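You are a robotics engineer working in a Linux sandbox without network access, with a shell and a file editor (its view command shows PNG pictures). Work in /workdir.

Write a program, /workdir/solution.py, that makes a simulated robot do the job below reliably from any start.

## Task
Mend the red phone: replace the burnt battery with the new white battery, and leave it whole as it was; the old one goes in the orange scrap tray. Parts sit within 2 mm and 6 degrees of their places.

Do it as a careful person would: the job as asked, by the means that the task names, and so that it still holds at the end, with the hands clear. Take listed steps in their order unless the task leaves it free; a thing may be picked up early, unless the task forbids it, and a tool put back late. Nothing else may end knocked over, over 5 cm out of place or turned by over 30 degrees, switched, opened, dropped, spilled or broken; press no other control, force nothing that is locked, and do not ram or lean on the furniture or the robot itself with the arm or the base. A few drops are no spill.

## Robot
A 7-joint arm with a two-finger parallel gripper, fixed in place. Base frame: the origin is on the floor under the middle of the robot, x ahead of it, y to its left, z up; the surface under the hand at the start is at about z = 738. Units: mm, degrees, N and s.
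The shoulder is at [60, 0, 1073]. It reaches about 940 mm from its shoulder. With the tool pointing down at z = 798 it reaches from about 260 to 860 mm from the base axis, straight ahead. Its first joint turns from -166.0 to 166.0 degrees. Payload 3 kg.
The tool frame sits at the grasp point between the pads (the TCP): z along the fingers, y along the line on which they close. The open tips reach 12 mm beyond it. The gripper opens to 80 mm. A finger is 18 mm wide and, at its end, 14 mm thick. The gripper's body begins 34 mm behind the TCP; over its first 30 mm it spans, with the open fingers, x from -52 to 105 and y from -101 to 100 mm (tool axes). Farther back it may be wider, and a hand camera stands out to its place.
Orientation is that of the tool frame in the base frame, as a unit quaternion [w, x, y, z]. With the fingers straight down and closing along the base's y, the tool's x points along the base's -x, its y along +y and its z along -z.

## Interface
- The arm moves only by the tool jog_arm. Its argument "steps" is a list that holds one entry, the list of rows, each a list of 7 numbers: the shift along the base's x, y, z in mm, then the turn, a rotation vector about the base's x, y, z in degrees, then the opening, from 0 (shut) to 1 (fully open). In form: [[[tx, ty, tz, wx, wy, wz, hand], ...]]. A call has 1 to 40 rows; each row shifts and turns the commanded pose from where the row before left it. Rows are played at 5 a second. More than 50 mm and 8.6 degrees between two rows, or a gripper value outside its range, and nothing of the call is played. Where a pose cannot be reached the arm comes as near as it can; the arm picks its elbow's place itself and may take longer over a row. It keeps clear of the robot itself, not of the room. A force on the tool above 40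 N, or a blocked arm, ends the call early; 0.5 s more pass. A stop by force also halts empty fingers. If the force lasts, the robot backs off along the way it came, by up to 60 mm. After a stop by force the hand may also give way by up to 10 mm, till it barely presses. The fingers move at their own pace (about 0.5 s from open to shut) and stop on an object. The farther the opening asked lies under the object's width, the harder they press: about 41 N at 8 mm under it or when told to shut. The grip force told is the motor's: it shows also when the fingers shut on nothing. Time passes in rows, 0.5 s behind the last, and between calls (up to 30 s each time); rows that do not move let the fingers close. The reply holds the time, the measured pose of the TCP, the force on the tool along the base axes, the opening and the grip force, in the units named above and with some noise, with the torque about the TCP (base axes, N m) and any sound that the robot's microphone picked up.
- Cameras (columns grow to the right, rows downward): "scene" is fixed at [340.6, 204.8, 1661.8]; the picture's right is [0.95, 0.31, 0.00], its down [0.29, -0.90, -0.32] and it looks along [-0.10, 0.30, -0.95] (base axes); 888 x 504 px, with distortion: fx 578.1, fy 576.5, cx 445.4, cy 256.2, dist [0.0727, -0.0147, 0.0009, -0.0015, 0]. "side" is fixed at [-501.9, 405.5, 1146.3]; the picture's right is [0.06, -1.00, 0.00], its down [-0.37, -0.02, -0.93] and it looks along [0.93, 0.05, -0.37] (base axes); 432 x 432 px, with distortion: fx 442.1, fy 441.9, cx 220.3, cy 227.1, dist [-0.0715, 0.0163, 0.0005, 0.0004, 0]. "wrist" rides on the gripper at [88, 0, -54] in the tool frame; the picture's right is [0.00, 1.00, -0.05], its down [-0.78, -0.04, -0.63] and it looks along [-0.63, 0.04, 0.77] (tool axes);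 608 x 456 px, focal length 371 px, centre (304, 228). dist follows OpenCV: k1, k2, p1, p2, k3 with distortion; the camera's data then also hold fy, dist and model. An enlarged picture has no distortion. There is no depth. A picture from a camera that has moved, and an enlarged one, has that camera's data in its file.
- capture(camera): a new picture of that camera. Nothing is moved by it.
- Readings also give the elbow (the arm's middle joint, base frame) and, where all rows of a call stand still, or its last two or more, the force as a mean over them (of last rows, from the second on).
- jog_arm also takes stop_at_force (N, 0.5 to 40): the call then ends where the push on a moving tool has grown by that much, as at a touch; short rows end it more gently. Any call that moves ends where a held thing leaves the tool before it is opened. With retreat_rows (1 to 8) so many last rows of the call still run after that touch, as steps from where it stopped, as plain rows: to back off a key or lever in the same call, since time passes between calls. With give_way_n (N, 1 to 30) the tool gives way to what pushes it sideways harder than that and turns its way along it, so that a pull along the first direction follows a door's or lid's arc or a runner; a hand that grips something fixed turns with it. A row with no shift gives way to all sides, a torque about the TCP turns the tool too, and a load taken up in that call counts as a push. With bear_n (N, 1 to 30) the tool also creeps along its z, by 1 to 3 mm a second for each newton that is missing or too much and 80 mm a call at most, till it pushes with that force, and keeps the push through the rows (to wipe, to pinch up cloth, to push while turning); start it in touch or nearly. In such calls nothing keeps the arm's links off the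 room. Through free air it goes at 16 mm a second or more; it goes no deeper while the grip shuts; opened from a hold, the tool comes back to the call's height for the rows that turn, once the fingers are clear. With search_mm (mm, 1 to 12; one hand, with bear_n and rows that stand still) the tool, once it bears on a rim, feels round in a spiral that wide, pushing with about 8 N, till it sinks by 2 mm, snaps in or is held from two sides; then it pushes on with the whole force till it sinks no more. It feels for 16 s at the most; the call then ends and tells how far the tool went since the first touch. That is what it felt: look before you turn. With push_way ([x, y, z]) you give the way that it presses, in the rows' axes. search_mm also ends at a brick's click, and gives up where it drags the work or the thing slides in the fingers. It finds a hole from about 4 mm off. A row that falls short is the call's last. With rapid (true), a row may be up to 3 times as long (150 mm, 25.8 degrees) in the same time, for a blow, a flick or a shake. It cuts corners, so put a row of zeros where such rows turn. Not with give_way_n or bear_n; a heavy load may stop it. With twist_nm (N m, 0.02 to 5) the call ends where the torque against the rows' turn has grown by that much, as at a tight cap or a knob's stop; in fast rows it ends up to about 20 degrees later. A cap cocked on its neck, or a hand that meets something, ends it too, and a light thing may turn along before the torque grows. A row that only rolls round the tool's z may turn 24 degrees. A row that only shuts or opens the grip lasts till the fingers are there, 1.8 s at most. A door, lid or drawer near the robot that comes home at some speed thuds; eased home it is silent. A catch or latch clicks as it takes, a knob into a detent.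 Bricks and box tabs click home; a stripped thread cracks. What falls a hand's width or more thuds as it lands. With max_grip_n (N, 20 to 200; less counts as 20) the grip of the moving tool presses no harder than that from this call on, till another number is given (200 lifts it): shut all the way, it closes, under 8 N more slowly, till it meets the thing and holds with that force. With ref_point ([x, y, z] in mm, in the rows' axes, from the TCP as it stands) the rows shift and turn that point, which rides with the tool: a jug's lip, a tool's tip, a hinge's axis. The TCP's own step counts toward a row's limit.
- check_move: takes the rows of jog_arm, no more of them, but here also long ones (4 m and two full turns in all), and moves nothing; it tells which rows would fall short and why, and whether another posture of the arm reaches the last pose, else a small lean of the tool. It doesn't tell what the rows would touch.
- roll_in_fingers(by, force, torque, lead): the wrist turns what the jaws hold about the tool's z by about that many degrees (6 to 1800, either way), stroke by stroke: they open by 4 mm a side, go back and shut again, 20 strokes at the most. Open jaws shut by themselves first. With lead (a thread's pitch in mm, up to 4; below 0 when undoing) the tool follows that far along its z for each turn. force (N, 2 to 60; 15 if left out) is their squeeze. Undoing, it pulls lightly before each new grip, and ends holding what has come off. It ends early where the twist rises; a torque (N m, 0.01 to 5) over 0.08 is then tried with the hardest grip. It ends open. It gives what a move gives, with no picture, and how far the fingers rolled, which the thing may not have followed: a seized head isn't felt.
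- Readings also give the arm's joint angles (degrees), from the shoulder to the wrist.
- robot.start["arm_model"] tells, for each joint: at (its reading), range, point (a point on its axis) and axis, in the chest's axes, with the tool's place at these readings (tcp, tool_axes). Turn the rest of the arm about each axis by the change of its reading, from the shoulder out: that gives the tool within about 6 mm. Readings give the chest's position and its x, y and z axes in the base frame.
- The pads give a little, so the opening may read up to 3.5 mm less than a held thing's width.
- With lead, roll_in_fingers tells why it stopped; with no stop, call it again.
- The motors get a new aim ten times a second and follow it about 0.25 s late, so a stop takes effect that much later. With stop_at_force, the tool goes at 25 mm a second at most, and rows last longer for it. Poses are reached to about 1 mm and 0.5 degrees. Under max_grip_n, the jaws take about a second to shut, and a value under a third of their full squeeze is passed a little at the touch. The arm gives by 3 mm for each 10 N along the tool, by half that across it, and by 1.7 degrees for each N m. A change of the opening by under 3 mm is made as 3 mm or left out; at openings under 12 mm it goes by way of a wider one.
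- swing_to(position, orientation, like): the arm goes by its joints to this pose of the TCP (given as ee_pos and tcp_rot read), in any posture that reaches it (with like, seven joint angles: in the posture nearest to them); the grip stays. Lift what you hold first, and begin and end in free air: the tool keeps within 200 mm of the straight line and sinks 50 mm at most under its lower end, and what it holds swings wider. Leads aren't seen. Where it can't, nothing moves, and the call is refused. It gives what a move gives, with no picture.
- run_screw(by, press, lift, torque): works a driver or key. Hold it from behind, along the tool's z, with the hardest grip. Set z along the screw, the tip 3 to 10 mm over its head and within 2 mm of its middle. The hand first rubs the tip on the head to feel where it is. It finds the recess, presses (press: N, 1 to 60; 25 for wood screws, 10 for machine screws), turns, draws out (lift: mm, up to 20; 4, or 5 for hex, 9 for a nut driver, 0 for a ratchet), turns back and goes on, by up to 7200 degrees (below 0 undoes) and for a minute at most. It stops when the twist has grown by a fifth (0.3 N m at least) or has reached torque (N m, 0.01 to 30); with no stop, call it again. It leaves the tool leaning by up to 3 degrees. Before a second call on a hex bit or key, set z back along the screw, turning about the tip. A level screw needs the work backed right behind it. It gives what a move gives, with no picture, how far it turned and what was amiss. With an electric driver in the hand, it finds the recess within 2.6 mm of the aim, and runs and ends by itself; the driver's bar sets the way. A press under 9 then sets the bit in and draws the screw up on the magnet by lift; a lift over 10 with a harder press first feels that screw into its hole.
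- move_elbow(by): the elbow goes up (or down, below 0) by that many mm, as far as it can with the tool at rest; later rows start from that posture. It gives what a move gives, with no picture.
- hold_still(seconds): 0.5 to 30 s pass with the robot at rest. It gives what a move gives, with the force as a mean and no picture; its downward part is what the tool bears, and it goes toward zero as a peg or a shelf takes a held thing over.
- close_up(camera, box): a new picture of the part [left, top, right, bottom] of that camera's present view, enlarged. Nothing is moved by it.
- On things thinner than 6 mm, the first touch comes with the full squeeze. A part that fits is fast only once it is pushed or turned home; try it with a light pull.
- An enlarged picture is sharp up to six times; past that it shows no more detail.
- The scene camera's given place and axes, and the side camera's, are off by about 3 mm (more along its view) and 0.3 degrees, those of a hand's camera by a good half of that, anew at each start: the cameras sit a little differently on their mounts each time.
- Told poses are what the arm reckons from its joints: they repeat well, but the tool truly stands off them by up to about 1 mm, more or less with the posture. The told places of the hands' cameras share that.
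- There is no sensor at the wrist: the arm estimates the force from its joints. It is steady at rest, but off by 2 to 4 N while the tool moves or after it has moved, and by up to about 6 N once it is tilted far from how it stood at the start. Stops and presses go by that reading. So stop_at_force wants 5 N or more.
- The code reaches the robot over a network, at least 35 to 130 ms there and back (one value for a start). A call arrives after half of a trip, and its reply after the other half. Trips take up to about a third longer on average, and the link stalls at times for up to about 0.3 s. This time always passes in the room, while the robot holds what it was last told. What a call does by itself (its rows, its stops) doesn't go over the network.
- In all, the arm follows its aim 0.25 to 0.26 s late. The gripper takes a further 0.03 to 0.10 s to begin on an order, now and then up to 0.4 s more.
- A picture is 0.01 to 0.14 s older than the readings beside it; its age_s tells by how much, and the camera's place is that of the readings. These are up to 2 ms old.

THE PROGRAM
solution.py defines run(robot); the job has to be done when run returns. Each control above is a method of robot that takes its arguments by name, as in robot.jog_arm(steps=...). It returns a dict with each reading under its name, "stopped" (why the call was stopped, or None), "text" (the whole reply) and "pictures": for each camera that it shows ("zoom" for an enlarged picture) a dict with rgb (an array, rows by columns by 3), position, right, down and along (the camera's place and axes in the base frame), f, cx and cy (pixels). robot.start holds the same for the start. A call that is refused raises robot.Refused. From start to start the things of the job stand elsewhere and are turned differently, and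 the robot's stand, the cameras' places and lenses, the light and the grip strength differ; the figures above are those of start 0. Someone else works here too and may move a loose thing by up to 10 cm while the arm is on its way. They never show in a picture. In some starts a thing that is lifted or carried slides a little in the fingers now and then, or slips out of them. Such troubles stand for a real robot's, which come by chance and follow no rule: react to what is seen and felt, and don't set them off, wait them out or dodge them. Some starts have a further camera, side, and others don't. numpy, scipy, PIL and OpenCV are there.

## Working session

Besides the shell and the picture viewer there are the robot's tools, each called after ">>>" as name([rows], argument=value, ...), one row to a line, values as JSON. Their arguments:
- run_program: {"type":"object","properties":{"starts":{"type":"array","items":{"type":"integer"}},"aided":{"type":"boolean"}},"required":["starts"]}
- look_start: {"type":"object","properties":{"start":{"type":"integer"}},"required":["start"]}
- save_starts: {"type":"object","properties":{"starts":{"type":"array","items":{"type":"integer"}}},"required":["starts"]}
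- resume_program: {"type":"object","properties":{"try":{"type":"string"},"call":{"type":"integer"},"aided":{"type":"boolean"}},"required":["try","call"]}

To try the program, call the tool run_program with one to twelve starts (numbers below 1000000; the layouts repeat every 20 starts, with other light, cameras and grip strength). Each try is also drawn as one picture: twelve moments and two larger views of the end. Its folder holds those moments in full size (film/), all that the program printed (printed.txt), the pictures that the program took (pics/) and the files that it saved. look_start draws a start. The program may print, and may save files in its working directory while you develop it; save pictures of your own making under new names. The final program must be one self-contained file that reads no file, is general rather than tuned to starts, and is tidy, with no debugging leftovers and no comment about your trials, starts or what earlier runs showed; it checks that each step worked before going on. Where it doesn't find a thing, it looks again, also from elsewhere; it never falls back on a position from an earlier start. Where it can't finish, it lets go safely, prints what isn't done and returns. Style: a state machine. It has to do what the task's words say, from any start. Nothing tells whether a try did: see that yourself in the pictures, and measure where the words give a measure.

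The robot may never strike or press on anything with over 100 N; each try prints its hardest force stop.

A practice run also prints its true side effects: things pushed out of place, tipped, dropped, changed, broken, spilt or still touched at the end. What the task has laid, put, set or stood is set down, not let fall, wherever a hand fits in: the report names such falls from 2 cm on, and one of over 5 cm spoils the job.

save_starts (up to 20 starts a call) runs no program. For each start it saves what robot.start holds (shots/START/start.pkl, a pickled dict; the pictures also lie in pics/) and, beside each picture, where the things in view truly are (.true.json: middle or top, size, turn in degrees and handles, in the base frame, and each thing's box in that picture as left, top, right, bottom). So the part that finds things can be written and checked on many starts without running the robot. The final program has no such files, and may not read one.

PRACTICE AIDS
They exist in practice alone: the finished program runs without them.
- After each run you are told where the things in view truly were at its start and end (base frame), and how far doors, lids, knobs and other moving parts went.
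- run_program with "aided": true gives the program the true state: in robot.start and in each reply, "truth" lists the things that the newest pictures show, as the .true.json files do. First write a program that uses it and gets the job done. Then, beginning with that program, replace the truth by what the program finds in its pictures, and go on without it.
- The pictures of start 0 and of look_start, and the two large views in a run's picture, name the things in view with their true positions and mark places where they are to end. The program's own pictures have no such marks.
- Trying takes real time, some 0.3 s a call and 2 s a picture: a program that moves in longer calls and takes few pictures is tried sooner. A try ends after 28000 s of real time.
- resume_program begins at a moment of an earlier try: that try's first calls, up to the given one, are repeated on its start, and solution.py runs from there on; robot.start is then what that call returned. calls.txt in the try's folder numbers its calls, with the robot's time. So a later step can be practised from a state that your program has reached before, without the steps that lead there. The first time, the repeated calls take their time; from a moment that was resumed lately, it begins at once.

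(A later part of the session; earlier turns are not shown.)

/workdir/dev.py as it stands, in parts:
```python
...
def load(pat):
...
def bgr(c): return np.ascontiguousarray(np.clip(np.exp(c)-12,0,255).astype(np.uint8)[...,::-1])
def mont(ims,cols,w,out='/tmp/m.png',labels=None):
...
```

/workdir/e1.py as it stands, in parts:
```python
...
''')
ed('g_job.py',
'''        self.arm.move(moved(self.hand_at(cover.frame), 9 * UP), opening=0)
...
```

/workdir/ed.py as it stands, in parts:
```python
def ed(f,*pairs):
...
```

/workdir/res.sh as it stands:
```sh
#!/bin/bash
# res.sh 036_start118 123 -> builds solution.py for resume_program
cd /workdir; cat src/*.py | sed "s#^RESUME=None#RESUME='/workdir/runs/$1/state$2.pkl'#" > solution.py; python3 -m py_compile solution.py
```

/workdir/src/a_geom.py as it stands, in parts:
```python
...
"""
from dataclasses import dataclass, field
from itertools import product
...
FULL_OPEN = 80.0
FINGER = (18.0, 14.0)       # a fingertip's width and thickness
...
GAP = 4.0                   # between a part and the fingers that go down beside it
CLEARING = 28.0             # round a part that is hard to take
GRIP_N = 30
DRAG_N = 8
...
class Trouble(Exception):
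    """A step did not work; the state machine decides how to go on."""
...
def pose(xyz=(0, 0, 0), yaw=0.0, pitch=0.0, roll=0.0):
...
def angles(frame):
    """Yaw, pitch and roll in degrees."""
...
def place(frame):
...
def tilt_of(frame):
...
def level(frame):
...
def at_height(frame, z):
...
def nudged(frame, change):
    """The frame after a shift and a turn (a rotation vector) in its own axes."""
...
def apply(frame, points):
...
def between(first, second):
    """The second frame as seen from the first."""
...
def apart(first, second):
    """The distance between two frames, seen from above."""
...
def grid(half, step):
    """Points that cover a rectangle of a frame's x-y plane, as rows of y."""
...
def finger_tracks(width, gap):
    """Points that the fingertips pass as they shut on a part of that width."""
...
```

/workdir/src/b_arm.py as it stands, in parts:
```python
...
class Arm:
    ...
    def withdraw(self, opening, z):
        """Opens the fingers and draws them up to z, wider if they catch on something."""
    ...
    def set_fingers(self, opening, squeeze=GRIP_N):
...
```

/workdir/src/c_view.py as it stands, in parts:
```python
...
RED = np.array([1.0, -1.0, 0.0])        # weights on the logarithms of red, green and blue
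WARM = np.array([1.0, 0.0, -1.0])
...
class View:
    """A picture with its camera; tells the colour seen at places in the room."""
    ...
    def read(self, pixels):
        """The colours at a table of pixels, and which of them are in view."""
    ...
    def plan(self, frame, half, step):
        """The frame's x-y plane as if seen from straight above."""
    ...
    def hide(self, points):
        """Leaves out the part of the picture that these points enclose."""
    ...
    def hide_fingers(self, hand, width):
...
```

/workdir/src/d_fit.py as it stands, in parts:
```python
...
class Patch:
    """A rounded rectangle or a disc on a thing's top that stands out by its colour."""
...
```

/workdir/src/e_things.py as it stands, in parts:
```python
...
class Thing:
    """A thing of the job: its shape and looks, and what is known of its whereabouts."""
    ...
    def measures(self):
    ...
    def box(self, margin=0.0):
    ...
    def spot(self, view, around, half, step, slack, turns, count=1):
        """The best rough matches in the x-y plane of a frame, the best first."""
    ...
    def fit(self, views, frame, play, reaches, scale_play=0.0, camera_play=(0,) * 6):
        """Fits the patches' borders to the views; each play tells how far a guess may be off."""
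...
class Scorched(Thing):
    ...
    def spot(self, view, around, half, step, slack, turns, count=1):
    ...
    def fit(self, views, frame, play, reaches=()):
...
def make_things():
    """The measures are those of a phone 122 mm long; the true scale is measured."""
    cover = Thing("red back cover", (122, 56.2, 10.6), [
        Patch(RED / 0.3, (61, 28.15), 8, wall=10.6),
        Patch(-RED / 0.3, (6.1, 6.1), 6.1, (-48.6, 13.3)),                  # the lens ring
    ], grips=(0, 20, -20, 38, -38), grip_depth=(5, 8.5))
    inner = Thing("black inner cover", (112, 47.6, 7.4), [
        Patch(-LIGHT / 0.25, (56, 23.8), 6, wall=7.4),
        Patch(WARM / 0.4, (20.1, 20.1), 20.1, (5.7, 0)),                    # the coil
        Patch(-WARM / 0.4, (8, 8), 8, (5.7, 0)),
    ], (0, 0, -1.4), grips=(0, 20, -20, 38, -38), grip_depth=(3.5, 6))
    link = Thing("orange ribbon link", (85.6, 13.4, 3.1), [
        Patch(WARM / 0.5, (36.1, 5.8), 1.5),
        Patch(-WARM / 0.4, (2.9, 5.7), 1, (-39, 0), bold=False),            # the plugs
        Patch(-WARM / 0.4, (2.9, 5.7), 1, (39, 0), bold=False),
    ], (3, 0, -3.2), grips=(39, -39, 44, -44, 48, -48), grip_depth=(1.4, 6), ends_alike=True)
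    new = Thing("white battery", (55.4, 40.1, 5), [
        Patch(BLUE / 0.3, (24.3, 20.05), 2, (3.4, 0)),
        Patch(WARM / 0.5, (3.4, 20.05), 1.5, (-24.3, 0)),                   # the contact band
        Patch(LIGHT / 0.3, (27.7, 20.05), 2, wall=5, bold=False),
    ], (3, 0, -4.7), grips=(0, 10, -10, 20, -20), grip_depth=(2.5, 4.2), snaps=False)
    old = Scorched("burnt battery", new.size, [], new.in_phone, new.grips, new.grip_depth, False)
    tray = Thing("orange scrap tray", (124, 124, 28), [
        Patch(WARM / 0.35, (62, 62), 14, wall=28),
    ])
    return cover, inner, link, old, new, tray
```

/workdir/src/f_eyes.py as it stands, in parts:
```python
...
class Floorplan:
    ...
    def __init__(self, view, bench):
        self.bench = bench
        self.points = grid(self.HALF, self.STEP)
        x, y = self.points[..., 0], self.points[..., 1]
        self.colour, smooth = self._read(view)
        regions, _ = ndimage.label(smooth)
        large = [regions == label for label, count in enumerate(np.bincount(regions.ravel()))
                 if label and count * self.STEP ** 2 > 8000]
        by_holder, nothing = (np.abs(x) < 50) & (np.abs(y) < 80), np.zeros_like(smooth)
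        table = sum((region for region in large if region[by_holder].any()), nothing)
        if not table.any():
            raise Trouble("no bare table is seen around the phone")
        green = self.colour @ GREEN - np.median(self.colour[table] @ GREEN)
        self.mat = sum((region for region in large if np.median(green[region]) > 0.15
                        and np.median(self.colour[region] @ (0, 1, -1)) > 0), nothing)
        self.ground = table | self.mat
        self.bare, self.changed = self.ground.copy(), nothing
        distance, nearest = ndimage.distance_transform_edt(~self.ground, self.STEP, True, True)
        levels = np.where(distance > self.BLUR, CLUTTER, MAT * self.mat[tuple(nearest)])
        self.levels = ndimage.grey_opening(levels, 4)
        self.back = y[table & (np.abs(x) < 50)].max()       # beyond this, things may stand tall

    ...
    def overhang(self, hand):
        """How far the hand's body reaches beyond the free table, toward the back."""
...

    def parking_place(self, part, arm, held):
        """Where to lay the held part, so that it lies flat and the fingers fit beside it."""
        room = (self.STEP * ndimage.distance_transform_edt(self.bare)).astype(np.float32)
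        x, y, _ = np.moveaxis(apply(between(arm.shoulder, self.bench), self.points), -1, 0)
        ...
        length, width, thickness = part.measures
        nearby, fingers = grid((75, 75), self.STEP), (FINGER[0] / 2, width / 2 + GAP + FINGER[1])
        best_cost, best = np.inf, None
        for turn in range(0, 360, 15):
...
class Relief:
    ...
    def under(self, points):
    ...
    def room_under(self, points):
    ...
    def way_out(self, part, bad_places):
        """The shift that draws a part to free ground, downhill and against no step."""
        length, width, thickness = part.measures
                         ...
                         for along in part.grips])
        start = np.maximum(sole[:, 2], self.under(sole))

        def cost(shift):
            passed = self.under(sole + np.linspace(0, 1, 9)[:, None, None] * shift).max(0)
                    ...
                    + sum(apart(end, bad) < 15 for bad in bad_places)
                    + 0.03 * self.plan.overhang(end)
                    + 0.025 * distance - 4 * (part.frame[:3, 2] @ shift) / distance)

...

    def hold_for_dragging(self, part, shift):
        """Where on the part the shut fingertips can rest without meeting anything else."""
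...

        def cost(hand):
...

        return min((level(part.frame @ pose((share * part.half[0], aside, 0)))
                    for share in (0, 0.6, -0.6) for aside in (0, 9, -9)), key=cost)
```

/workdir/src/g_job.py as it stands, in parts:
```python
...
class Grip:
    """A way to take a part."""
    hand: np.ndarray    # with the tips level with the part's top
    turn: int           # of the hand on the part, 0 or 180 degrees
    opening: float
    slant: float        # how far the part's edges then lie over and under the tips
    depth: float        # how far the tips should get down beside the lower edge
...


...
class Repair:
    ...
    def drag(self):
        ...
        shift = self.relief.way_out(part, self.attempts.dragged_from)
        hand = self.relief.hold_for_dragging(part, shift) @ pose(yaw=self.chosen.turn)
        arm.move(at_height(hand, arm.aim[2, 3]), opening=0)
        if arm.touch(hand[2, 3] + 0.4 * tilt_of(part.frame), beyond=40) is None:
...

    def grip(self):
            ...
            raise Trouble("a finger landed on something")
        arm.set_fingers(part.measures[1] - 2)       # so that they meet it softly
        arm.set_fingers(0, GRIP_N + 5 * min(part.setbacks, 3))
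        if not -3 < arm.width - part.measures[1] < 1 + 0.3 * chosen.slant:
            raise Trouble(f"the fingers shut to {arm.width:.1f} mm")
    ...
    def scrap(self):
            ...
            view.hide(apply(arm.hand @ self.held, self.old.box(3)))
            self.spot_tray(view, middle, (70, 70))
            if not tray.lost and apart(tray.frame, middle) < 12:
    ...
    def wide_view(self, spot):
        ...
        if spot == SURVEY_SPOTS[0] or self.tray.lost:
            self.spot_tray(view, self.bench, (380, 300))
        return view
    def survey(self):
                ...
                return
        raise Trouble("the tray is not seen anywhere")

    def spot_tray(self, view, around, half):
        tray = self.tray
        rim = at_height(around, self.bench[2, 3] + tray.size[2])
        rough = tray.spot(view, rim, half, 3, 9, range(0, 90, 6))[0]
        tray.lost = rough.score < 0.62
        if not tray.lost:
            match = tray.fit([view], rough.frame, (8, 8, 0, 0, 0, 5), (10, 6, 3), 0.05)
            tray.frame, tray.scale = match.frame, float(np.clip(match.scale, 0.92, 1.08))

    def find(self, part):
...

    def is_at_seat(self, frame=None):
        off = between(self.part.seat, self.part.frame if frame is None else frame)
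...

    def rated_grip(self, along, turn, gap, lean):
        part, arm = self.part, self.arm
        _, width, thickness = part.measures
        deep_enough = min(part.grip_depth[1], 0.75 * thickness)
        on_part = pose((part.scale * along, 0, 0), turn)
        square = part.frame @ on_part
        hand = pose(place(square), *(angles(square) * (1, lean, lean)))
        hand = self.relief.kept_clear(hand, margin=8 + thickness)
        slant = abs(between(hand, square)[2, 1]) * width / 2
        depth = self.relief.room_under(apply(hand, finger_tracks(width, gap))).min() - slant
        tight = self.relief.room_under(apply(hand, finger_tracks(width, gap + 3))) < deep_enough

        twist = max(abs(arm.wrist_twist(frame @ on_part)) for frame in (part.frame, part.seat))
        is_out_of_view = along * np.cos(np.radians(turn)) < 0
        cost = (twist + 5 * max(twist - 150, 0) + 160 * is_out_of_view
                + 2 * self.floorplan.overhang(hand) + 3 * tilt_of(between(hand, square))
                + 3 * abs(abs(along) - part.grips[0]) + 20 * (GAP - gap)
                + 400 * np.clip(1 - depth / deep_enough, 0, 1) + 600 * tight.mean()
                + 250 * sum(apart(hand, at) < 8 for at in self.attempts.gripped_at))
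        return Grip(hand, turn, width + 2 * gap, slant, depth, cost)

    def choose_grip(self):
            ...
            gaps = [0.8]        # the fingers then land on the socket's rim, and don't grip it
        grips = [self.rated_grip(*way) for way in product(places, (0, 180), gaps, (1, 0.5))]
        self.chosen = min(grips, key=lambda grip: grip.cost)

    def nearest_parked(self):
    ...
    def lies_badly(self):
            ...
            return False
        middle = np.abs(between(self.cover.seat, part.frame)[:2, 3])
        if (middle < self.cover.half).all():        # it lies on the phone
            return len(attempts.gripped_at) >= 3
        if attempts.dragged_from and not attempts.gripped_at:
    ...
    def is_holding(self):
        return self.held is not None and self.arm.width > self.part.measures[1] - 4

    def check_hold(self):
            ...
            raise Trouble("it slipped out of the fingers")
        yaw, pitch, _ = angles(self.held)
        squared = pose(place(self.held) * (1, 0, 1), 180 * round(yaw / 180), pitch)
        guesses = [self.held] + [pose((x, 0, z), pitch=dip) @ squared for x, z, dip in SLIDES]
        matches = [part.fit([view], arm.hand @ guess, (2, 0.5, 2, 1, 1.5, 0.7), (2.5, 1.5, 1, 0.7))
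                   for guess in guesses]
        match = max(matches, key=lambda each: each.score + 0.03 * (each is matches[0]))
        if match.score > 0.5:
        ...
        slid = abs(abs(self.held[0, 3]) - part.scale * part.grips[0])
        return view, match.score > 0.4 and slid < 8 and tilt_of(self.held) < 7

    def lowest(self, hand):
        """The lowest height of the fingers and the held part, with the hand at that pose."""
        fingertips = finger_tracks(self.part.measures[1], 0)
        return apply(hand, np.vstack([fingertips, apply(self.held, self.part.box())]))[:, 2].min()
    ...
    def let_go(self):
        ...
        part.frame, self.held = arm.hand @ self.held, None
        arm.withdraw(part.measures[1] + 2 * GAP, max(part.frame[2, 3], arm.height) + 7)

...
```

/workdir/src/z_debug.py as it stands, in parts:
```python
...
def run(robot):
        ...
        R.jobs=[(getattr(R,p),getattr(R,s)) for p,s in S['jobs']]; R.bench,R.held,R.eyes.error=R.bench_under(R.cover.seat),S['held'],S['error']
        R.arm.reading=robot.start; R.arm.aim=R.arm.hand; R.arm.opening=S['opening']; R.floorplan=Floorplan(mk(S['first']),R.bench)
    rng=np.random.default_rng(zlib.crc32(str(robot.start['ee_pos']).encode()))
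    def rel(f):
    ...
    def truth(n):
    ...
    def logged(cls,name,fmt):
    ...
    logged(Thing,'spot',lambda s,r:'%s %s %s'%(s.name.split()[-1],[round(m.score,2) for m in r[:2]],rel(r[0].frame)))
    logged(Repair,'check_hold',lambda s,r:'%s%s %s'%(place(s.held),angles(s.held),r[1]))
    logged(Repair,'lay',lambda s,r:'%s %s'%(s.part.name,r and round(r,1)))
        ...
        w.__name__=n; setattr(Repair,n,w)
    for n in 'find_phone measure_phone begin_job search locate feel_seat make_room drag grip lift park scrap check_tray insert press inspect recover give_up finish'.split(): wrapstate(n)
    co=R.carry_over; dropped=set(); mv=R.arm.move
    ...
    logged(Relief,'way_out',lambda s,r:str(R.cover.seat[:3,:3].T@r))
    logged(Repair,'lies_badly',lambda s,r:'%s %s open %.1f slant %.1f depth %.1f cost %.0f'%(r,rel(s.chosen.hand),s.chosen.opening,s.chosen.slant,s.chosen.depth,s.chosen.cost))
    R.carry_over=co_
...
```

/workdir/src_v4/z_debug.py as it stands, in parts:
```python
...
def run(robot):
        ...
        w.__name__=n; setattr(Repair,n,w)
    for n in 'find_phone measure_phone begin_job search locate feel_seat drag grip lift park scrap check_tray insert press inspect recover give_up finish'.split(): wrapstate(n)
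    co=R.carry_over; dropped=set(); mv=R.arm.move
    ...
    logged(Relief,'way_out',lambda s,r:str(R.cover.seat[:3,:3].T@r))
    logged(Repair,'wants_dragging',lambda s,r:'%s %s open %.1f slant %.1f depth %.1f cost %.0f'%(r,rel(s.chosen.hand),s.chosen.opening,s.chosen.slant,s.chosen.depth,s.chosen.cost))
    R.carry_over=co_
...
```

```bash
cd /workdir && cat >> dev.py <<'EOF'
def VV(d):
    p=dict(d['pic']); p['rgb']=cv2.imdecode(p['rgb'],1); v=View(p); v.camera=nudged(v.camera,d['error']); v.hide_fingers(d['hand'],d['width']); return v
EOF
grep "tray" runs/044_start144/log.txt | cut -c1-120; cat > /tmp/a.py <<'EOF'
from dev import *
np.set_printoptions(precision=2)
C=pickle.load(open('/tmp/col.pkl','rb')); print(C[144])
D=pickle.load(open('runs/044_start144/data.pkl','rb'))
ims=[]
for k in (11,15,20,21):
    v=VV(D[k]); ims.append(bgr(v.colour)); print(D[k]['truth'].get('orange scrap tray'))
for cue in (WARM,RED):
  for k in (11,15,20,21):
    v=VV(D[k]); x=cv2.GaussianBlur(v.colour@cue,None,1); x=(x-np.median(x))*200+128; ims.append(cv2.cvtColor(np.clip(x,0,255).astype(np.uint8),cv2.COLOR_GRAY2BGR))
mont(ims,4,400)
EOF
python3 -c "exec(open('/tmp/a.py').read())"
```

```text
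   spot tray [0.57] [ 96.  285.   -6.2][66.  0.  0.] 0.1s
   spot tray [0.57] [ 96.  285.   -6.3][66.  0.  0.] 0.1s
   spot tray [0.56] [ 99.  285.   -6.3][84.  0.  0.] 0.1s
   spot tray [0.57] [ 99.  285.   -6.3][84.  0.  0.] 0.1s
   spot tray [0.62] [162.  -72.   -6.3][-0.  0.  0.] 0.1s
   fit tray 0.46 [158.4 -72.6  -6.3][-2.9  0.   0. ] s 1.043 0.0s
   spot tray [0.75] [183.7 -78.1  -6.3][-101.9    0.     0. ] 0.0s
   fit tray 0.79 [180.1 -83.   -6.3][-99.6   0.    0. ] s 1.121 0.0s
   spot tray [0.81] [182.5 -81.2  -6.3][-102.6    0.     0. ] 0.0s
   fit tray 0.91 [179.3 -81.1  -6.3][-99.8   0.    0. ] s 1.112 0.0s
check_tray burnt battery
   spot tray [0.99] [180.  -78.   -6.3][84.  0.  0.] 0.1s
   fit tray 0.89 [184.6 -77.5  -6.3][80.5  0.   0. ] s 1.046 0.0s
   spot tray [0.95] [180.  -78.   -6.3][78.  0.  0.] 0.1s
   fit tray 0.89 [184.6 -77.5  -6.3][80.5  0.   0. ] s 1.046 0.0s
   spot tray [0.95] [180.  -78.   -6.3][78.  0.  0.] 0.1s
   fit tray 0.89 [184.7 -77.6  -6.3][80.5  0.   0. ] s 1.046 0.0s
   spot tray [0.96] [180.  -78.   -6.3][78.  0.  0.] 0.1s
   fit tray 0.90 [184.3 -77.9  -6.3][80.5  0.   0. ] s 1.045 0.0s
{'tray': array([4.83, 4.11, 3.51], dtype=float32), 'table': array([5.23, 4.92, 4.49], dtype=float32), 'cover': array([4.98, 4.08, 3.89], dtype=float32), 'white': array([5.46, 5.26, 5.15], dtype=float32), 'inner': array([4.04, 3.83, 3.71], dtype=float32), 'link': array([5.1 , 4.37, 3.55], dtype=float32)}
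{'name': 'orange scrap tray', 'centre': [371.0, 373.0, 760.0], 'size': [132.0, 132.0, 32.0], 'yaw': -53.0, 'tilt': 0, 'foot_top_z': [744.0, 776.0]}
{'name': 'orange scrap tray', 'centre': [371.0, 373.0, 760.0], 'size': [132.0, 132.0, 32.0], 'yaw': -53.0, 'tilt': 0, 'foot_top_z': [744.0, 776.0]}
None
{'name': 'orange scrap tray', 'centre': [371.0, 373.0, 760.0], 'size': [132.0, 132.0, 32.0], 'yaw': -53.0, 'tilt': 0, 'foot_top_z': [744.0, 776.0]}
```

View /tmp/m.png

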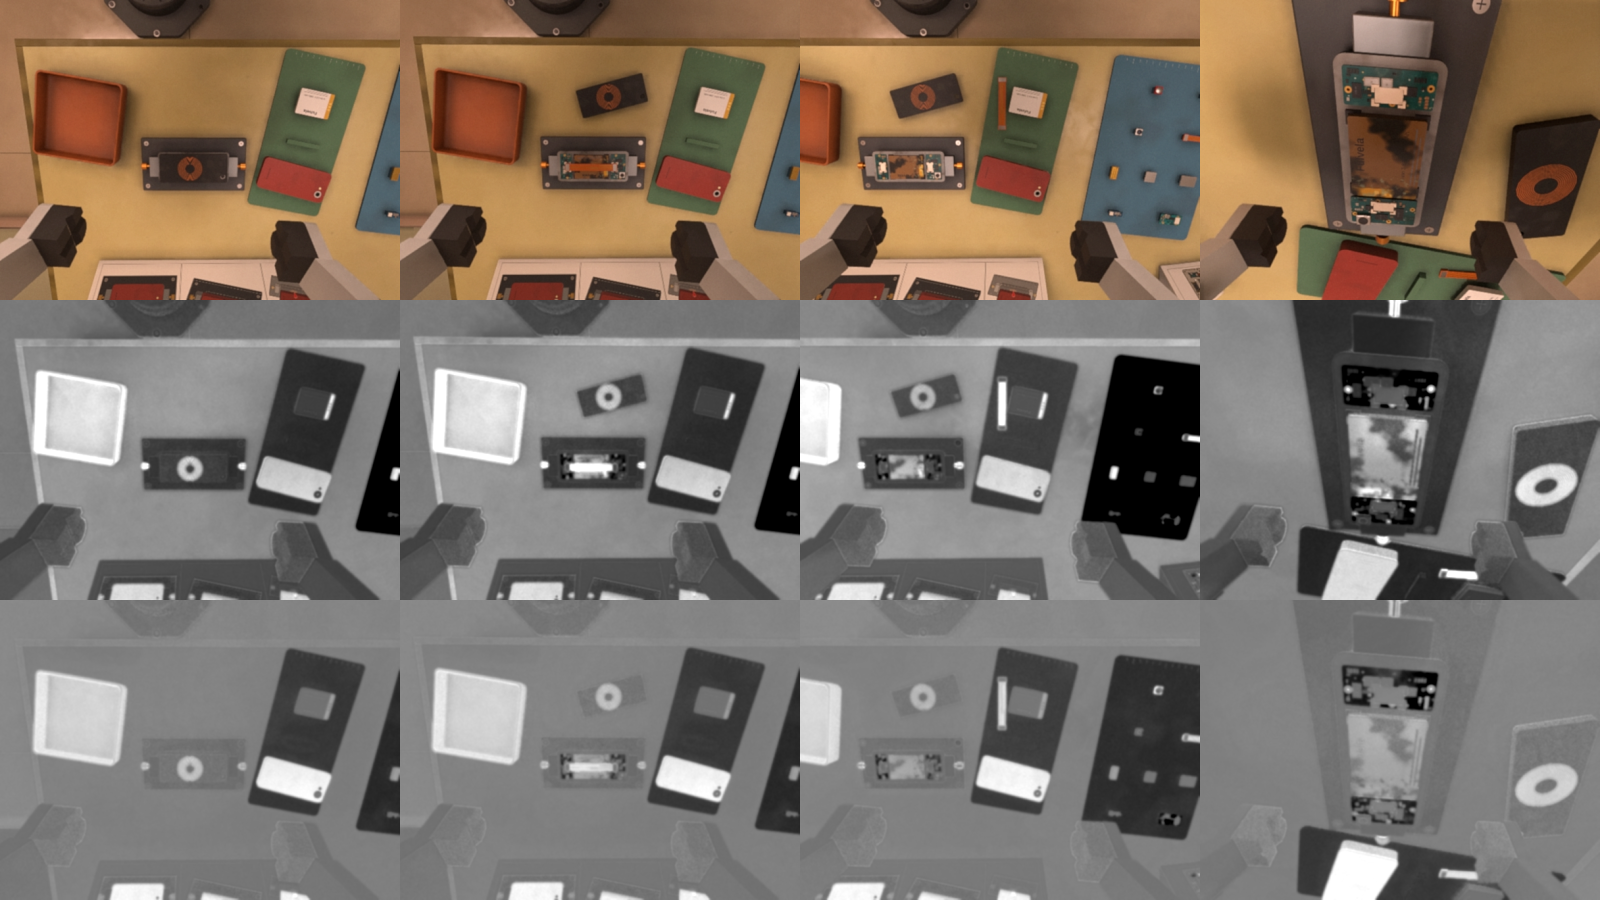

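```bash
cd /workdir; cat > /tmp/a.py <<'EOF'
from dev import *
import json
W=pickle.load(open('/tmp/wide.pkl','rb'))
S={}
for d in W:
    for k,t in d['truth'].items():
        if t.get('tilt',9)<1: S.setdefault(k,{})[int(d['name'].split('start')[1])]=t['size']
for f in glob.glob('shots/*/pics/000_scene.true.json'):
    for t in json.load(open(f))['things']: S.setdefault(t['name'],{})[int(f.split('/')[1])]=t['size']
for k in ('orange scrap tray','red back cover','white battery','black inner cover','orange ribbon link','green parts mat'):
    a=np.array(list(S[k].values())); print(k,len(a),np.percentile(a,[0,5,50,95,100],axis=0).T)
print(sorted((n%20,n,*map(int,s)) for n,s in S['orange scrap tray'].items())[:70])
r=np.array([S['white battery'][n][0]/S['red back cover'][n][0] for n in S['white battery'] if n in S['red back cover']]); print(r.min(),r.max())
EOF
python3 -c "exec(open('/tmp/a.py').read())"
```

```text
orange scrap tray 132 [[116. 118. 127. 134. 134.]
 [116. 118. 127. 134. 134.]
 [ 28.  28.  29.  32.  32.]]
red back cover 144 [[118. 119. 123. 127. 127.]
 [ 54.  55.  57.  59.  59.]
 [ 10.  10.  11.  11.  11.]]
white battery 144 [[54. 54. 56. 58. 58.]
 [39. 39. 40. 42. 42.]
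 [ 5.  5.  5.  5.  5.]]
black inner cover 85 [[109. 109. 113. 117. 117.]
 [ 46.  46.  48.  50.  50.]
 [  7.   7.   8.   8.   8.]]
orange ribbon link 78 [[83. 83. 87. 89. 89.]
 [13. 13. 13. 14. 14.]
 [ 3.  3.  3.  3.  3.]]
green parts mat 118 [[129. 129. 134. 139. 139.]
 [269. 271. 280. 290. 290.]
 [ 10.  10.  11.  11.  11.]]
[(0, 0, 134, 134, 28), (0, 40, 134, 134, 28), (0, 100, 134, 134, 28), (0, 120, 134, 134, 28), (0, 140, 134, 134, 28), (0, 1000, 134, 134, 28), (0, 1020, 134, 134, 28), (0, 1040, 134, 134, 28), (1, 1, 130, 130, 32), (1, 41, 130, 130, 32), (1, 101, 130, 130, 32), (1, 121, 130, 130, 32), (1, 141, 130, 130, 32), (1, 1021, 130, 130, 32), (1, 1041, 130, 130, 32), (1, 1081, 130, 130, 32), (1, 1101, 130, 130, 32), (1, 1121, 130, 130, 32), (2, 2, 118, 118, 28), (2, 42, 118, 118, 28), (2, 62, 118, 118, 28), (2, 102, 118, 118, 28), (2, 122, 118, 118, 28), (2, 142, 118, 118, 28), (3, 3, 118, 118, 30), (3, 43, 118, 118, 30), (3, 103, 118, 118, 30), (3, 123, 118, 118, 30), (3, 143, 118, 118, 30), (3, 1003, 118, 118, 30), (4, 4, 132, 132, 32), (4, 44, 132, 132, 32), (4, 104, 132, 132, 32), (4, 124, 132, 132, 32), (4, 144, 132, 132, 32), (4, 164, 132, 132, 32), (4, 1004, 132, 132, 32), (4, 1024, 132, 132, 32), (5, 5, 125, 125, 29), (5, 45, 125, 125, 29), (5, 105, 125, 125, 29), (5, 125, 125, 125, 29), (5, 145, 125, 125, 29), (5, 165, 125, 125, 29), (5, 1005, 125, 125, 29), (5, 1025, 125, 125, 29), (6, 6, 124, 124, 29), (6, 46, 124, 124, 29), (6, 106, 124, 124, 29), (6, 126, 124, 124, 29), (6, 146, 124, 124, 29), (6, 166, 124, 124, 29), (7, 7, 129, 129, 32), (7, 47, 129, 129, 32), (7, 107, 129, 129, 32), (7, 127, 129, 129, 32), (7, 147, 129, 129, 32), (7, 167, 129, 129, 32), (8, 48, 130, 130, 31), (8, 108, 130, 130, 31), (8, 128, 130, 130, 31), (8, 148, 130, 130, 31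), (8, 168, 130, 130, 31), (8, 1008, 130, 130, 31), (8, 1028, 130, 130, 31), (9, 9, 124, 124, 31), (9, 49, 124, 124, 31), (9, 69, 124, 124, 31), (9, 109, 124, 124, 31), (9, 129, 124, 124, 31)]
0.45 0.4576271186440678
```

```bash
cd /workdir && nproc && cat > /tmp/a.py <<'EOF'
from dev import *
from multiprocessing import Pool
cv2.setNumThreads(1)
W=pickle.load(open('/tmp/wide.pkl','rb'))
W=[d for d in W if d['bench'] is not None and int(d['name'][:3])>=23]
seen={}; X=[]
for d in W:
    key=(d['name'].split('start')[1],tuple(np.round(between(d['bench'],d['hand'])[:2,3]/60)),d['state']=='begin_job')
    seen[key]=seen.get(key,0)+1
    if seen[key] in (1,4): X.append(d)
for pat in ('035_*','038_*','044_*','046_*','040_*'):
  for name,D in load(pat).items():
    for k,d in enumerate(D):
        if d['state']=='scrap' and d['held'] is not None:
            d=dict(d,name=name,k=k,close=True)
            if d['pic']['rgb'].ndim==3: d['pic']['rgb']=cv2.imencode('.png',d['pic']['rgb'])[1]
            X.append(d)
pickle.dump(X,open('/tmp/trayset.pkl','wb')); print(len(X))
EOF
python3 -c "exec(open('/tmp/a.py').read())"
cat > tt.py <<'EOF'
from dev import *
from multiprocessing import Pool
cv2.setNumThreads(1)
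X=pickle.load(open('/tmp/trayset.pkl','rb'))
def one(i):
    d=X[i]; v=VV(d); t=d['truth'].get('orange scrap tray')
    tray=Thing('t',(125,125,30),[Patch(WARM/0.35,(62.5,62.5),14,wall=30)])
    around,half=d['bench'],(380,300)
    if d.get('close'):
        old=make_things()[3]; old.scale=d['things']['burnt battery'][2]
        v.hide(apply(d['hand']@d['held'],old.box(3))); around=level(d['hand'])@pose((20,0,0)); half=(70,70)
    rim=at_height(around,d['bench'][2,3]+30); out=[]
    for tray.scale in (0.96,1.05):
        for r in tray.spot(v,rim,half,3,9,range(0,90,6),2):
            m=tray.fit([v],r.frame,(8,8,0,0,0,5),(10,6,3),0.03)
            e=np.hypot(*(m.frame[:2,3]-t['centre'][:2])) if t else 999
            out.append((r.score,m.score,m.scale*125-(t['size'][0] if t else 0),e))
    return out
if __name__=='__main__':
    with Pool(4) as p: R=p.map(one,range(len(X)))
    pickle.dump(R,open('/tmp/trayres.pkl','wb'))
EOF
time OMP_NUM_THREADS=1 python3 tt.py
cat > /tmp/b.py <<'EOF'
from dev import *
np.set_printoptions(precision=2)
X=pickle.load(open('/tmp/trayset.pkl','rb')); R=np.array(pickle.load(open('/tmp/trayres.pkl','rb')))
kind=np.array(['close' if d.get('close') else 'main' if np.hypot(*(between(d['bench'],d['hand'])[:2,3]-(-10,-62)))<45 else 'other' for d in X])
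for w in (1,.7,.5):
  s=w*R[...,0]+(1-w)*R[...,1]; b=s.argmax(1); i=np.arange(len(X)); e=R[i,b,3]; sc=s[i,b]
  for k in ('main','close','other'):
    m=kind==k
    fs=np.where(R[...,3]>40,s,0).max(1)
    print(w,k,m.sum(),'good',np.sort(sc[m&(e<10)])[:6],'wrong',[(round(float(a),2),int(x)) for a,x in sorted(zip(sc[m&(e>=10)],e[m&(e>=10)]))[::-1][:8]],'false',np.sort(fs[m])[::-1][:4],'emax',np.percentile(e[m&(e<10)],[50,95]))
EOF
python3 -c "exec(open('/tmp/b.py').read())"
```

```text
2
384
1 main 257 good [0.68 0.68 0.68 0.73 0.77 0.79] wrong [] false [0.74 0.73 0.67 0.67] emax [2.05 4.18]
1 close 42 good [0.65 0.68 0.72 0.72 0.72 0.72] wrong [] false [0.59 0.57 0.56 0.56] emax [2.16 5.94]
1 other 85 good [0.68 0.69 0.71 0.72 0.72 0.72] wrong [(0.74, 21), (0.74, 21), (0.74, 13), (0.71, 999), (0.71, 999), (0.71, 999), (0.69, 999), (0.69, 13)] false [0.71 0.71 0.71 0.69] emax [2.38 8.33]
0.7 main 257 good [0.74 0.74 0.75 0.81 0.82 0.83] wrong [] false [0.71 0.7  0.66 0.66] emax [2.03 4.18]
0.7 close 42 good [0.69 0.71 0.71 0.71 0.72 0.72] wrong [] false [0.57 0.55 0.54 0.54] emax [2.16 5.96]
0.7 other 85 good [0.68 0.72 0.72 0.72 0.72 0.73] wrong [(0.73, 12), (0.7, 999), (0.7, 13), (0.69, 999), (0.68, 999), (0.67, 999), (0.67, 999), (0.66, 999)] false [0.7  0.69 0.68 0.67] emax [2.49 8.84]
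0.5 main 257 good [0.78 0.78 0.8  0.82 0.83 0.84] wrong [] false [0.79 0.68 0.67 0.67] emax [2.03 4.18]
0.5 close 42 good [0.71 0.71 0.72 0.72 0.73 0.73] wrong [] false [0.57 0.56 0.54 0.53] emax [2.16 5.96]
0.5 other 85 good [0.66 0.71 0.71 0.71 0.71 0.72] wrong [(0.81, 12), (0.72, 999), (0.7, 999), (0.69, 999), (0.69, 999), (0.68, 13), (0.67, 999), (0.67, 999)] false [0.72 0.7  0.69 0.69] emax [2.49 8.68]
real	0m51.533s
user	1m18.603s
sys	0m22.410s
```

```bash
cd /workdir && sed -i "s/out.append((r.score,m.score,m.scale\*125-(t\['size'\]\[0\] if t else 0),e))/c,s_=v.plan(m.frame,(45,45),5); o,so=v.plan(m.frame,(100,100),5); ring=so\&(np.abs(grid((100,100),5)).max(2)>80); ins=np.percentile((c@WARM)[s_],15)-np.median((o@WARM)[ring]) if s_.any() and ring.any() else -1; out.append((r.score,m.score,ins,e,s_.mean()))/" tt.py && OMP_NUM_THREADS=1 python3 tt.py; cat > /tmp/b.py <<'EOF'
from dev import *
np.set_printoptions(precision=2)
X=pickle.load(open('/tmp/trayset.pkl','rb')); R=np.array(pickle.load(open('/tmp/trayres.pkl','rb')))
s=.7*R[...,0]+.3*R[...,1]
g=R[(R[...,3]<10)]; print('good inside',np.sort(g[:,2])[:30:3], 'seen',np.sort(g[:,4])[:30:3])
f=(R[...,3]>60)&(R[...,3]<999)&(s>.58); print(f.sum()); 
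for i,j in sorted(zip(*np.where(f)),key=lambda a:-s[a])[:14]: print(X[i]['name'],X[i]['k'],R[i,j],round(s[i,j],2))
print(np.sort(R[f][:,2])[::-1][:10])
EOF
python3 -c "exec(open('/tmp/b.py').read())"
```

```text
good inside [0.15 0.17 0.18 0.2  0.21 0.21 0.21 0.22 0.23 0.23] seen [0.1  0.11 0.13 0.14 0.15 0.16 0.16 0.17 0.17 0.17]
43
023_start50 19 [  0.59   1.     0.33 227.3    0.73] 0.71
026_start57 31 [  0.73   0.64   0.07 214.02   1.  ] 0.7
035_start101 15 [  0.64   0.71   0.1  228.94   1.  ] 0.66
035_start111 23 [  0.65   0.69   0.07 224.21   1.  ] 0.66
035_start111 19 [  0.64   0.69   0.07 223.8    1.  ] 0.66
035_start101 24 [  0.63   0.71   0.12 229.35   1.  ] 0.66
035_start111 38 [  0.65   0.68   0.07 223.68   1.  ] 0.66
046_start170 10 [  0.74   0.45   0.11 243.15   1.  ] 0.65
026_start57 31 [  0.65   0.64   0.07 214.03   1.  ] 0.65
035_start107 19 [  0.67   0.57   0.13 186.58   1.  ] 0.64
023_start50 23 [  0.67   0.54   0.05 217.24   1.  ] 0.63
023_start50 19 [  0.67   0.53   0.05 221.3    1.  ] 0.63
035_start107 23 [  0.67   0.54   0.13 191.79   1.  ] 0.63
023_start59 19 [  0.66   0.57   0.2  212.35   1.  ] 0.63
[0.33 0.29 0.22 0.2  0.2  0.19 0.19 0.16 0.15 0.15]
```

```bash
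cd /workdir && cp src/z_debug.py /tmp/z_new.py && cp src_v4/g_job.py src/g_job.py && cat > /tmp/a.py <<'EOF'
from ed import ed
ed('a_geom.py','''CLEARING = 28.0             # round a part that is hard to take
''','''BRINK = 35.0                # no part's middle is dragged nearer to the table's edge
''','import dataclass, field','import dataclass, field, replace')
ed('z_debug.py',"'lies_badly'","'wants_dragging'","feel_seat make_room drag grip","feel_seat drag grip",
"    logged(Repair,'check_hold'","    logged(Repair,'spot_tray',lambda s,r:'%s s %.2f lost %s %s'%(rel(s.tray.frame),s.tray.scale,s.tray.lost,truth(s.tray.name)))\n    logged(Repair,'check_hold'")
ed('e_things.py','''(124, 124, 28), [
        Patch(WARM / 0.35, (62, 62), 14, wall=28),''','''(125, 125, 30), [
        Patch(WARM / 0.35, (62.5, 62.5), 14, wall=30),''')
ed('f_eyes.py',
'''        self.back = y[''','''        self.outline = cv2.convexHull(self.points[self.ground][:, :2].astype(np.float32))
        self.back = y[''',
'''    def parking_place(''','''    def inland(self, frame):
        """How far the frame lies inside the ground's outline, at which the table may end."""
        return cv2.pointPolygonTest(self.outline, between(self.bench, frame)[:2, 3].tolist(), True)

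    def parking_place(''',
'''        nearby, fingers = grid((75, 75), self.STEP), (FINGER[0] / 2, width / 2 + GAP + FINGER[1])
''','''        nearby = grid((75, 75), self.STEP)
        fingers = (FINGER[0] / 2, arm.width / 2 + GAP + FINGER[1])
''',
'''        """The shift that draws a part to free ground, downhill and against no step."""''',
'''        """The shift that draws a part to free ground: downhill, to no step and no brink."""''',
'''        start = np.maximum(sole[:, 2], self.under(sole))
''','''        start = np.maximum(sole[:, 2], self.under(sole))
        brink = min(BRINK, self.plan.inland(part.frame))
''',
'''                    + 0.03 * self.plan.overhang(end)
''','''                    + 0.03 * self.plan.overhang(end) + 1000 * (self.plan.inland(end) < brink)
''',
'def hold_for_dragging(self, part, shift):','def hold_for_dragging(self, part, shift, turn):',
'pose((share * part.half[0], aside, 0)))','pose((share * part.half[0], aside, 0), turn))')
ed('g_job.py',
'''    turn: int           # of the hand on the part, 0 or 180 degrees
    opening: float
''','''    turn: int           # of the hand on the part; at 90 or 270 degrees it takes the ends
    span: float         # of the part between the fingers
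    opening: float
''',
'''        hand = self.relief.hold_for_dragging(part, shift) @ pose(yaw=self.chosen.turn)
''','''        hand = self.relief.hold_for_dragging(part, shift, self.chosen.turn)
''',
'''        arm.set_fingers(part.measures[1] - 2)       # so''','''        arm.set_fingers(chosen.span - 2)        # so''',
'''arm.width - part.measures[1] < 1''','''arm.width - chosen.span < 1''',
'''self.spot_tray(view, middle, (70, 70))''','''self.spot_tray(view, middle, (70, 70), 0.6)''',
'''self.spot_tray(view, self.bench, (380, 300))''','''self.spot_tray(view, self.bench, (380, 300), 0.72)''',
'''    def spot_tray(self, view, around, half):
        tray = self.tray
        rim = at_height(around, self.bench[2, 3] + tray.size[2])
        rough = tray.spot(view, rim, half, 3, 9, range(0, 90, 6))[0]
        tray.lost = rough.score < 0.62
        if not tray.lost:
            match = tray.fit([view], rough.frame, (8, 8, 0, 0, 0, 5), (10, 6, 3), 0.05)
            tray.frame, tray.scale = match.frame, float(np.clip(match.scale, 0.92, 1.08))
''','''    def spot_tray(self, view, around, half, enough):
        """Looks for a small and a large tray; after each search in vain, a fainter one will do."""
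        tray, found = self.tray, []
        rim = at_height(around, self.bench[2, 3] + tray.size[2])
        for model in (replace(tray, scale=scale) for scale in (0.96, 1.05)):
            for rough in model.spot(view, rim, half, 3, 9, range(0, 90, 6), 2):
                match = model.fit([view], rough.frame, (8, 8, 0, 0, 0, 5), (10, 6, 3), 0.03)
                found.append(replace(match, score=0.7 * rough.score + 0.3 * match.score))
        best = max(found)
        tray.frame, tray.scale = best.frame, float(np.clip(best.scale, 0.92, 1.08))
        tray.lost = best.score < enough - 0.04 * min(tray.setbacks, 3)
''',
'''                return
        raise Trouble("the tray is not seen anywhere")''','''                return
        self.tray.setbacks += 1
        raise Trouble("the tray is not seen anywhere")''',
'''    def rated_grip(self, along, turn, gap, lean):
        part, arm = self.part, self.arm
        _, width, thickness = part.measures
        deep_enough = min(part.grip_depth[1], 0.75 * thickness)
        on_part = pose((part.scale * along, 0, 0), turn)
''','''    def rated_grip(self, across, along, turn, gap, lean):
        part, arm = self.part, self.arm
        length, width, thickness = part.measures
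        span = length if across else width
        deep_enough = min(part.grip_depth[1], 0.75 * thickness)
        on_part = pose(yaw=across) @ pose((part.scale * along, 0, 0), turn)
''',
'''* width / 2
        depth = self.relief.room_under(apply(hand, finger_tracks(width, gap))).min() - slant
        tight = self.relief.room_under(apply(hand, finger_tracks(width, gap + 3))) < deep_enough
''','''* span / 2
        depth = self.relief.room_under(apply(hand, finger_tracks(span, gap))).min() - slant
        tight = self.relief.room_under(apply(hand, finger_tracks(span, gap + 3))) < deep_enough
''',
'''        cost = (twist + 5 * max(twist - 150, 0) + 160 * is_out_of_view
''','''        misses = sum(apart(hand, at) < 8 and abs(between(hand, at)[1, 1]) > 0.5
                     for at in self.attempts.gripped_at)
        cost = (twist + 5 * max(twist - 150, 0) + 160 * is_out_of_view + 2.5 * across
''',
'''                + 250 * sum(apart(hand, at) < 8 for at in self.attempts.gripped_at))
        return Grip(hand, turn, width + 2 * gap, slant, depth, cost)
''','''                + 250 * misses)
        return Grip(hand, across + turn, span, span + 2 * gap, slant, depth, cost)
''',
'''        grips = [self.rated_grip(*way) for way in product(places, (0, 180), gaps, (1, 0.5))]
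        self.chosen = min(grips, key=lambda grip: grip.cost)
''','''        by_ends_too = part.measures[0] + 2 * GAP < FULL_OPEN and not self.lies_on_phone()
        ways = product((0, 90) if by_ends_too else (0,), places, (0, 180), gaps, (1, 0.5))
        self.chosen = min((self.rated_grip(*way) for way in ways), key=lambda grip: grip.cost)
''',
'''        middle = np.abs(between(self.cover.seat, part.frame)[:2, 3])
        if (middle < self.cover.half).all():        # it lies on the phone
''','''        if self.lies_on_phone():
''',
'''    def is_at_seat(self''','''    def lies_on_phone(self):
        return (np.abs(between(self.cover.seat, self.part.frame)[:2, 3]) < self.cover.half).all()

    def is_at_seat(self''',
'''self.arm.width > self.part.measures[1] - 4''','''self.arm.width > self.chosen.span - 4''',
'''        yaw, pitch, _ = angles(self.held)
        squared = pose(place(self.held) * (1, 0, 1), 180 * round(yaw / 180), pitch)
''','''        turn, pitch = self.chosen.turn, np.degrees(np.arcsin(self.held[0, 2]))
        squared = pose(place(self.held) * (1, 0, 1), pitch=pitch) @ pose(yaw=-turn)
''',
'''        matches = [part.fit([view], arm.hand @ guess, (2, 0.5, 2, 1, 1.5, 0.7), (2.5, 1.5, 1, 0.7))
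                   for guess in guesses]
''','''        play = (0.5, 2, 2, 1.5, 1, 0.7) if turn % 180 else (2, 0.5, 2, 1, 1.5, 0.7)
        matches = [part.fit([view], arm.hand @ guess, play, (2.5, 1.5, 1, 0.7))
                   for guess in guesses]
''',
'''        return view, match.score > 0.4 and slid < 8 and tilt_of(self.held) < 7
''','''        return view, match.score > 0.4 and slid < 8 and tilt_of(self.held) < 7 and turn % 180 == 0
''',
'''finger_tracks(self.part.measures[1], 0)''','''finger_tracks(self.chosen.span, 0)''',
'''arm.withdraw(part.measures[1] + 2 * GAP''','''arm.withdraw(self.chosen.span + 2 * GAP''')
EOF
python3 -c "exec(open('/tmp/a.py').read())"; sed -i 's/lies_badly/wants_dragging/g' *.sh drops.py; grep -n "measures\[1\]" src/*.py; awk 'length>100' src/[a-y]*.py; ./res.sh 046_start169 223
```

```text
(no output)
```

>>> resume_program(try="046_start169", call=223, aided=true)

```text
start 169: the program ran to its end; ended at 429 s after 0 calls; force stops 0; side effects: none; picture: runs/048_start169/film.png
truly, at the start (base frame, mm): white battery middle [132.0, 714.0, 751.0], turned 125.0 degrees; red back cover middle [296.0, 638.0, 768.0], turned -44.0 degrees; scrap top [434.0, 524.0, 742.0], turned -37.0 degrees
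truly, at the end (base frame, mm): white battery middle [235.0, 617.0, 747.0], turned -43.0 degrees; orange ribbon link middle [168.0, 681.0, 743.0], turned 46.0 degrees; black inner cover middle [331.0, 444.0, 742.0], turned -59.0 degrees; red back cover middle [217.0, 545.0, 743.0], turned -58.0 degrees; burnt battery middle [408.0, 528.0, 744.0], turned -35.0 degrees; scrap top [434.0, 524.0, 742.0], turned -37.0 degrees; green parts mat middle [169.0, 768.0, 743.0], turned -31.0 degrees; orange scrap tray middle [434.0, 524.0, 753.0], turned -37.0 degrees; leaflet middle [500.0, 824.0, 869.0], turned -43.0 degrees; gold aerial block middle [57.0, 889.0, 750.0], turned -36.0 degrees; camera module middle [1.0, 848.0, 751.0], turned -36.0 degrees; red buzzer motor middle [-47.0, 805.0, 751.0], turned -36.0 degrees; narrow blue board middle [83.0, 953.0, 750.0], turned -36.0 degrees; square shield can middle [12.0, 922.0, 749.0], turned -36.0 degrees; blue parts mat middle [-10.0, 896.0, 743.0], turned -36.0 degrees; orange flex link middle [-67.0, 897.0, 750.0], turned -36.0 degrees
Traceback (most recent call last):
  File "solution.py", line 1614, in run
    try: R.run()
         ~~~~~^^
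  File "solution.py", line 986, in run
    state = state()
  File "solution.py", line 1589, in w
    try: return m(self)
                ~^^^^^^
  File "solution.py", line 1254, in recover
    self.free_hand()
    ~~~~~~~~~~~~~~^^
  File "solution.py", line 1502, in free_hand
    if self.is_holding():
       ~~~~~~~~~~~~~~~^^
  File "solution.py", line 1428, in is_holding
    return self.held is not None and self.arm.width > self.chosen.span - 4
                                                      ^^^^^^^^^^^^^^^^
AttributeError: 'NoneType' object has no attribute 'span'
left 4
```

```bash
cd /workdir && cat > /tmp/a.py <<'EOF'
from ed import ed
ed('z_debug.py',"R.arm.reading=robot.start; R.arm.aim","R.chosen=Grip(None,0,R.part.measures[1],0,0,0,0); R.arm.reading=robot.start; R.arm.aim")
EOF
python3 -c "exec(open('/tmp/a.py').read())"; ./res.sh 046_start169 223
```

```text
(no output)
```

>>> resume_program(try="046_start169", call=223, aided=true)

```text
start 169: the program ran to its end; ended at 1082 s after 407 calls; force stops 0; side effects: none; picture: runs/049_start169/film.png
truly, at the start (base frame, mm): white battery middle [132.0, 714.0, 751.0], turned 125.0 degrees; red back cover middle [296.0, 638.0, 768.0], turned -44.0 degrees; scrap top [434.0, 524.0, 742.0], turned -37.0 degrees
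truly, at the end (base frame, mm): white battery middle [298.0, 636.0, 766.0], turned -44.0 degrees; orange ribbon link middle [168.0, 681.0, 743.0], turned 46.0 degrees; black inner cover middle [331.0, 444.0, 742.0], turned -59.0 degrees; red back cover middle [217.0, 544.0, 743.0], turned -58.0 degrees; burnt battery middle [408.0, 528.0, 744.0], turned -35.0 degrees; scrap top [434.0, 524.0, 742.0], turned -37.0 degrees; orange scrap tray middle [434.0, 524.0, 753.0], turned -37.0 degrees; green parts mat middle [169.0, 768.0, 743.0], turned -31.0 degrees; leaflet middle [500.0, 824.0, 869.0], turned -43.0 degrees; gold aerial block middle [57.0, 889.0, 750.0], turned -36.0 degrees; camera module middle [1.0, 848.0, 751.0], turned -36.0 degrees; narrow blue board middle [83.0, 953.0, 750.0], turned -36.0 degrees; red buzzer motor middle [-47.0, 805.0, 751.0], turned -36.0 degrees; square shield can middle [12.0, 922.0, 749.0], turned -36.0 degrees; blue parts mat middle [-10.0, 896.0, 743.0], turned -36.0 degrees
left 4
```

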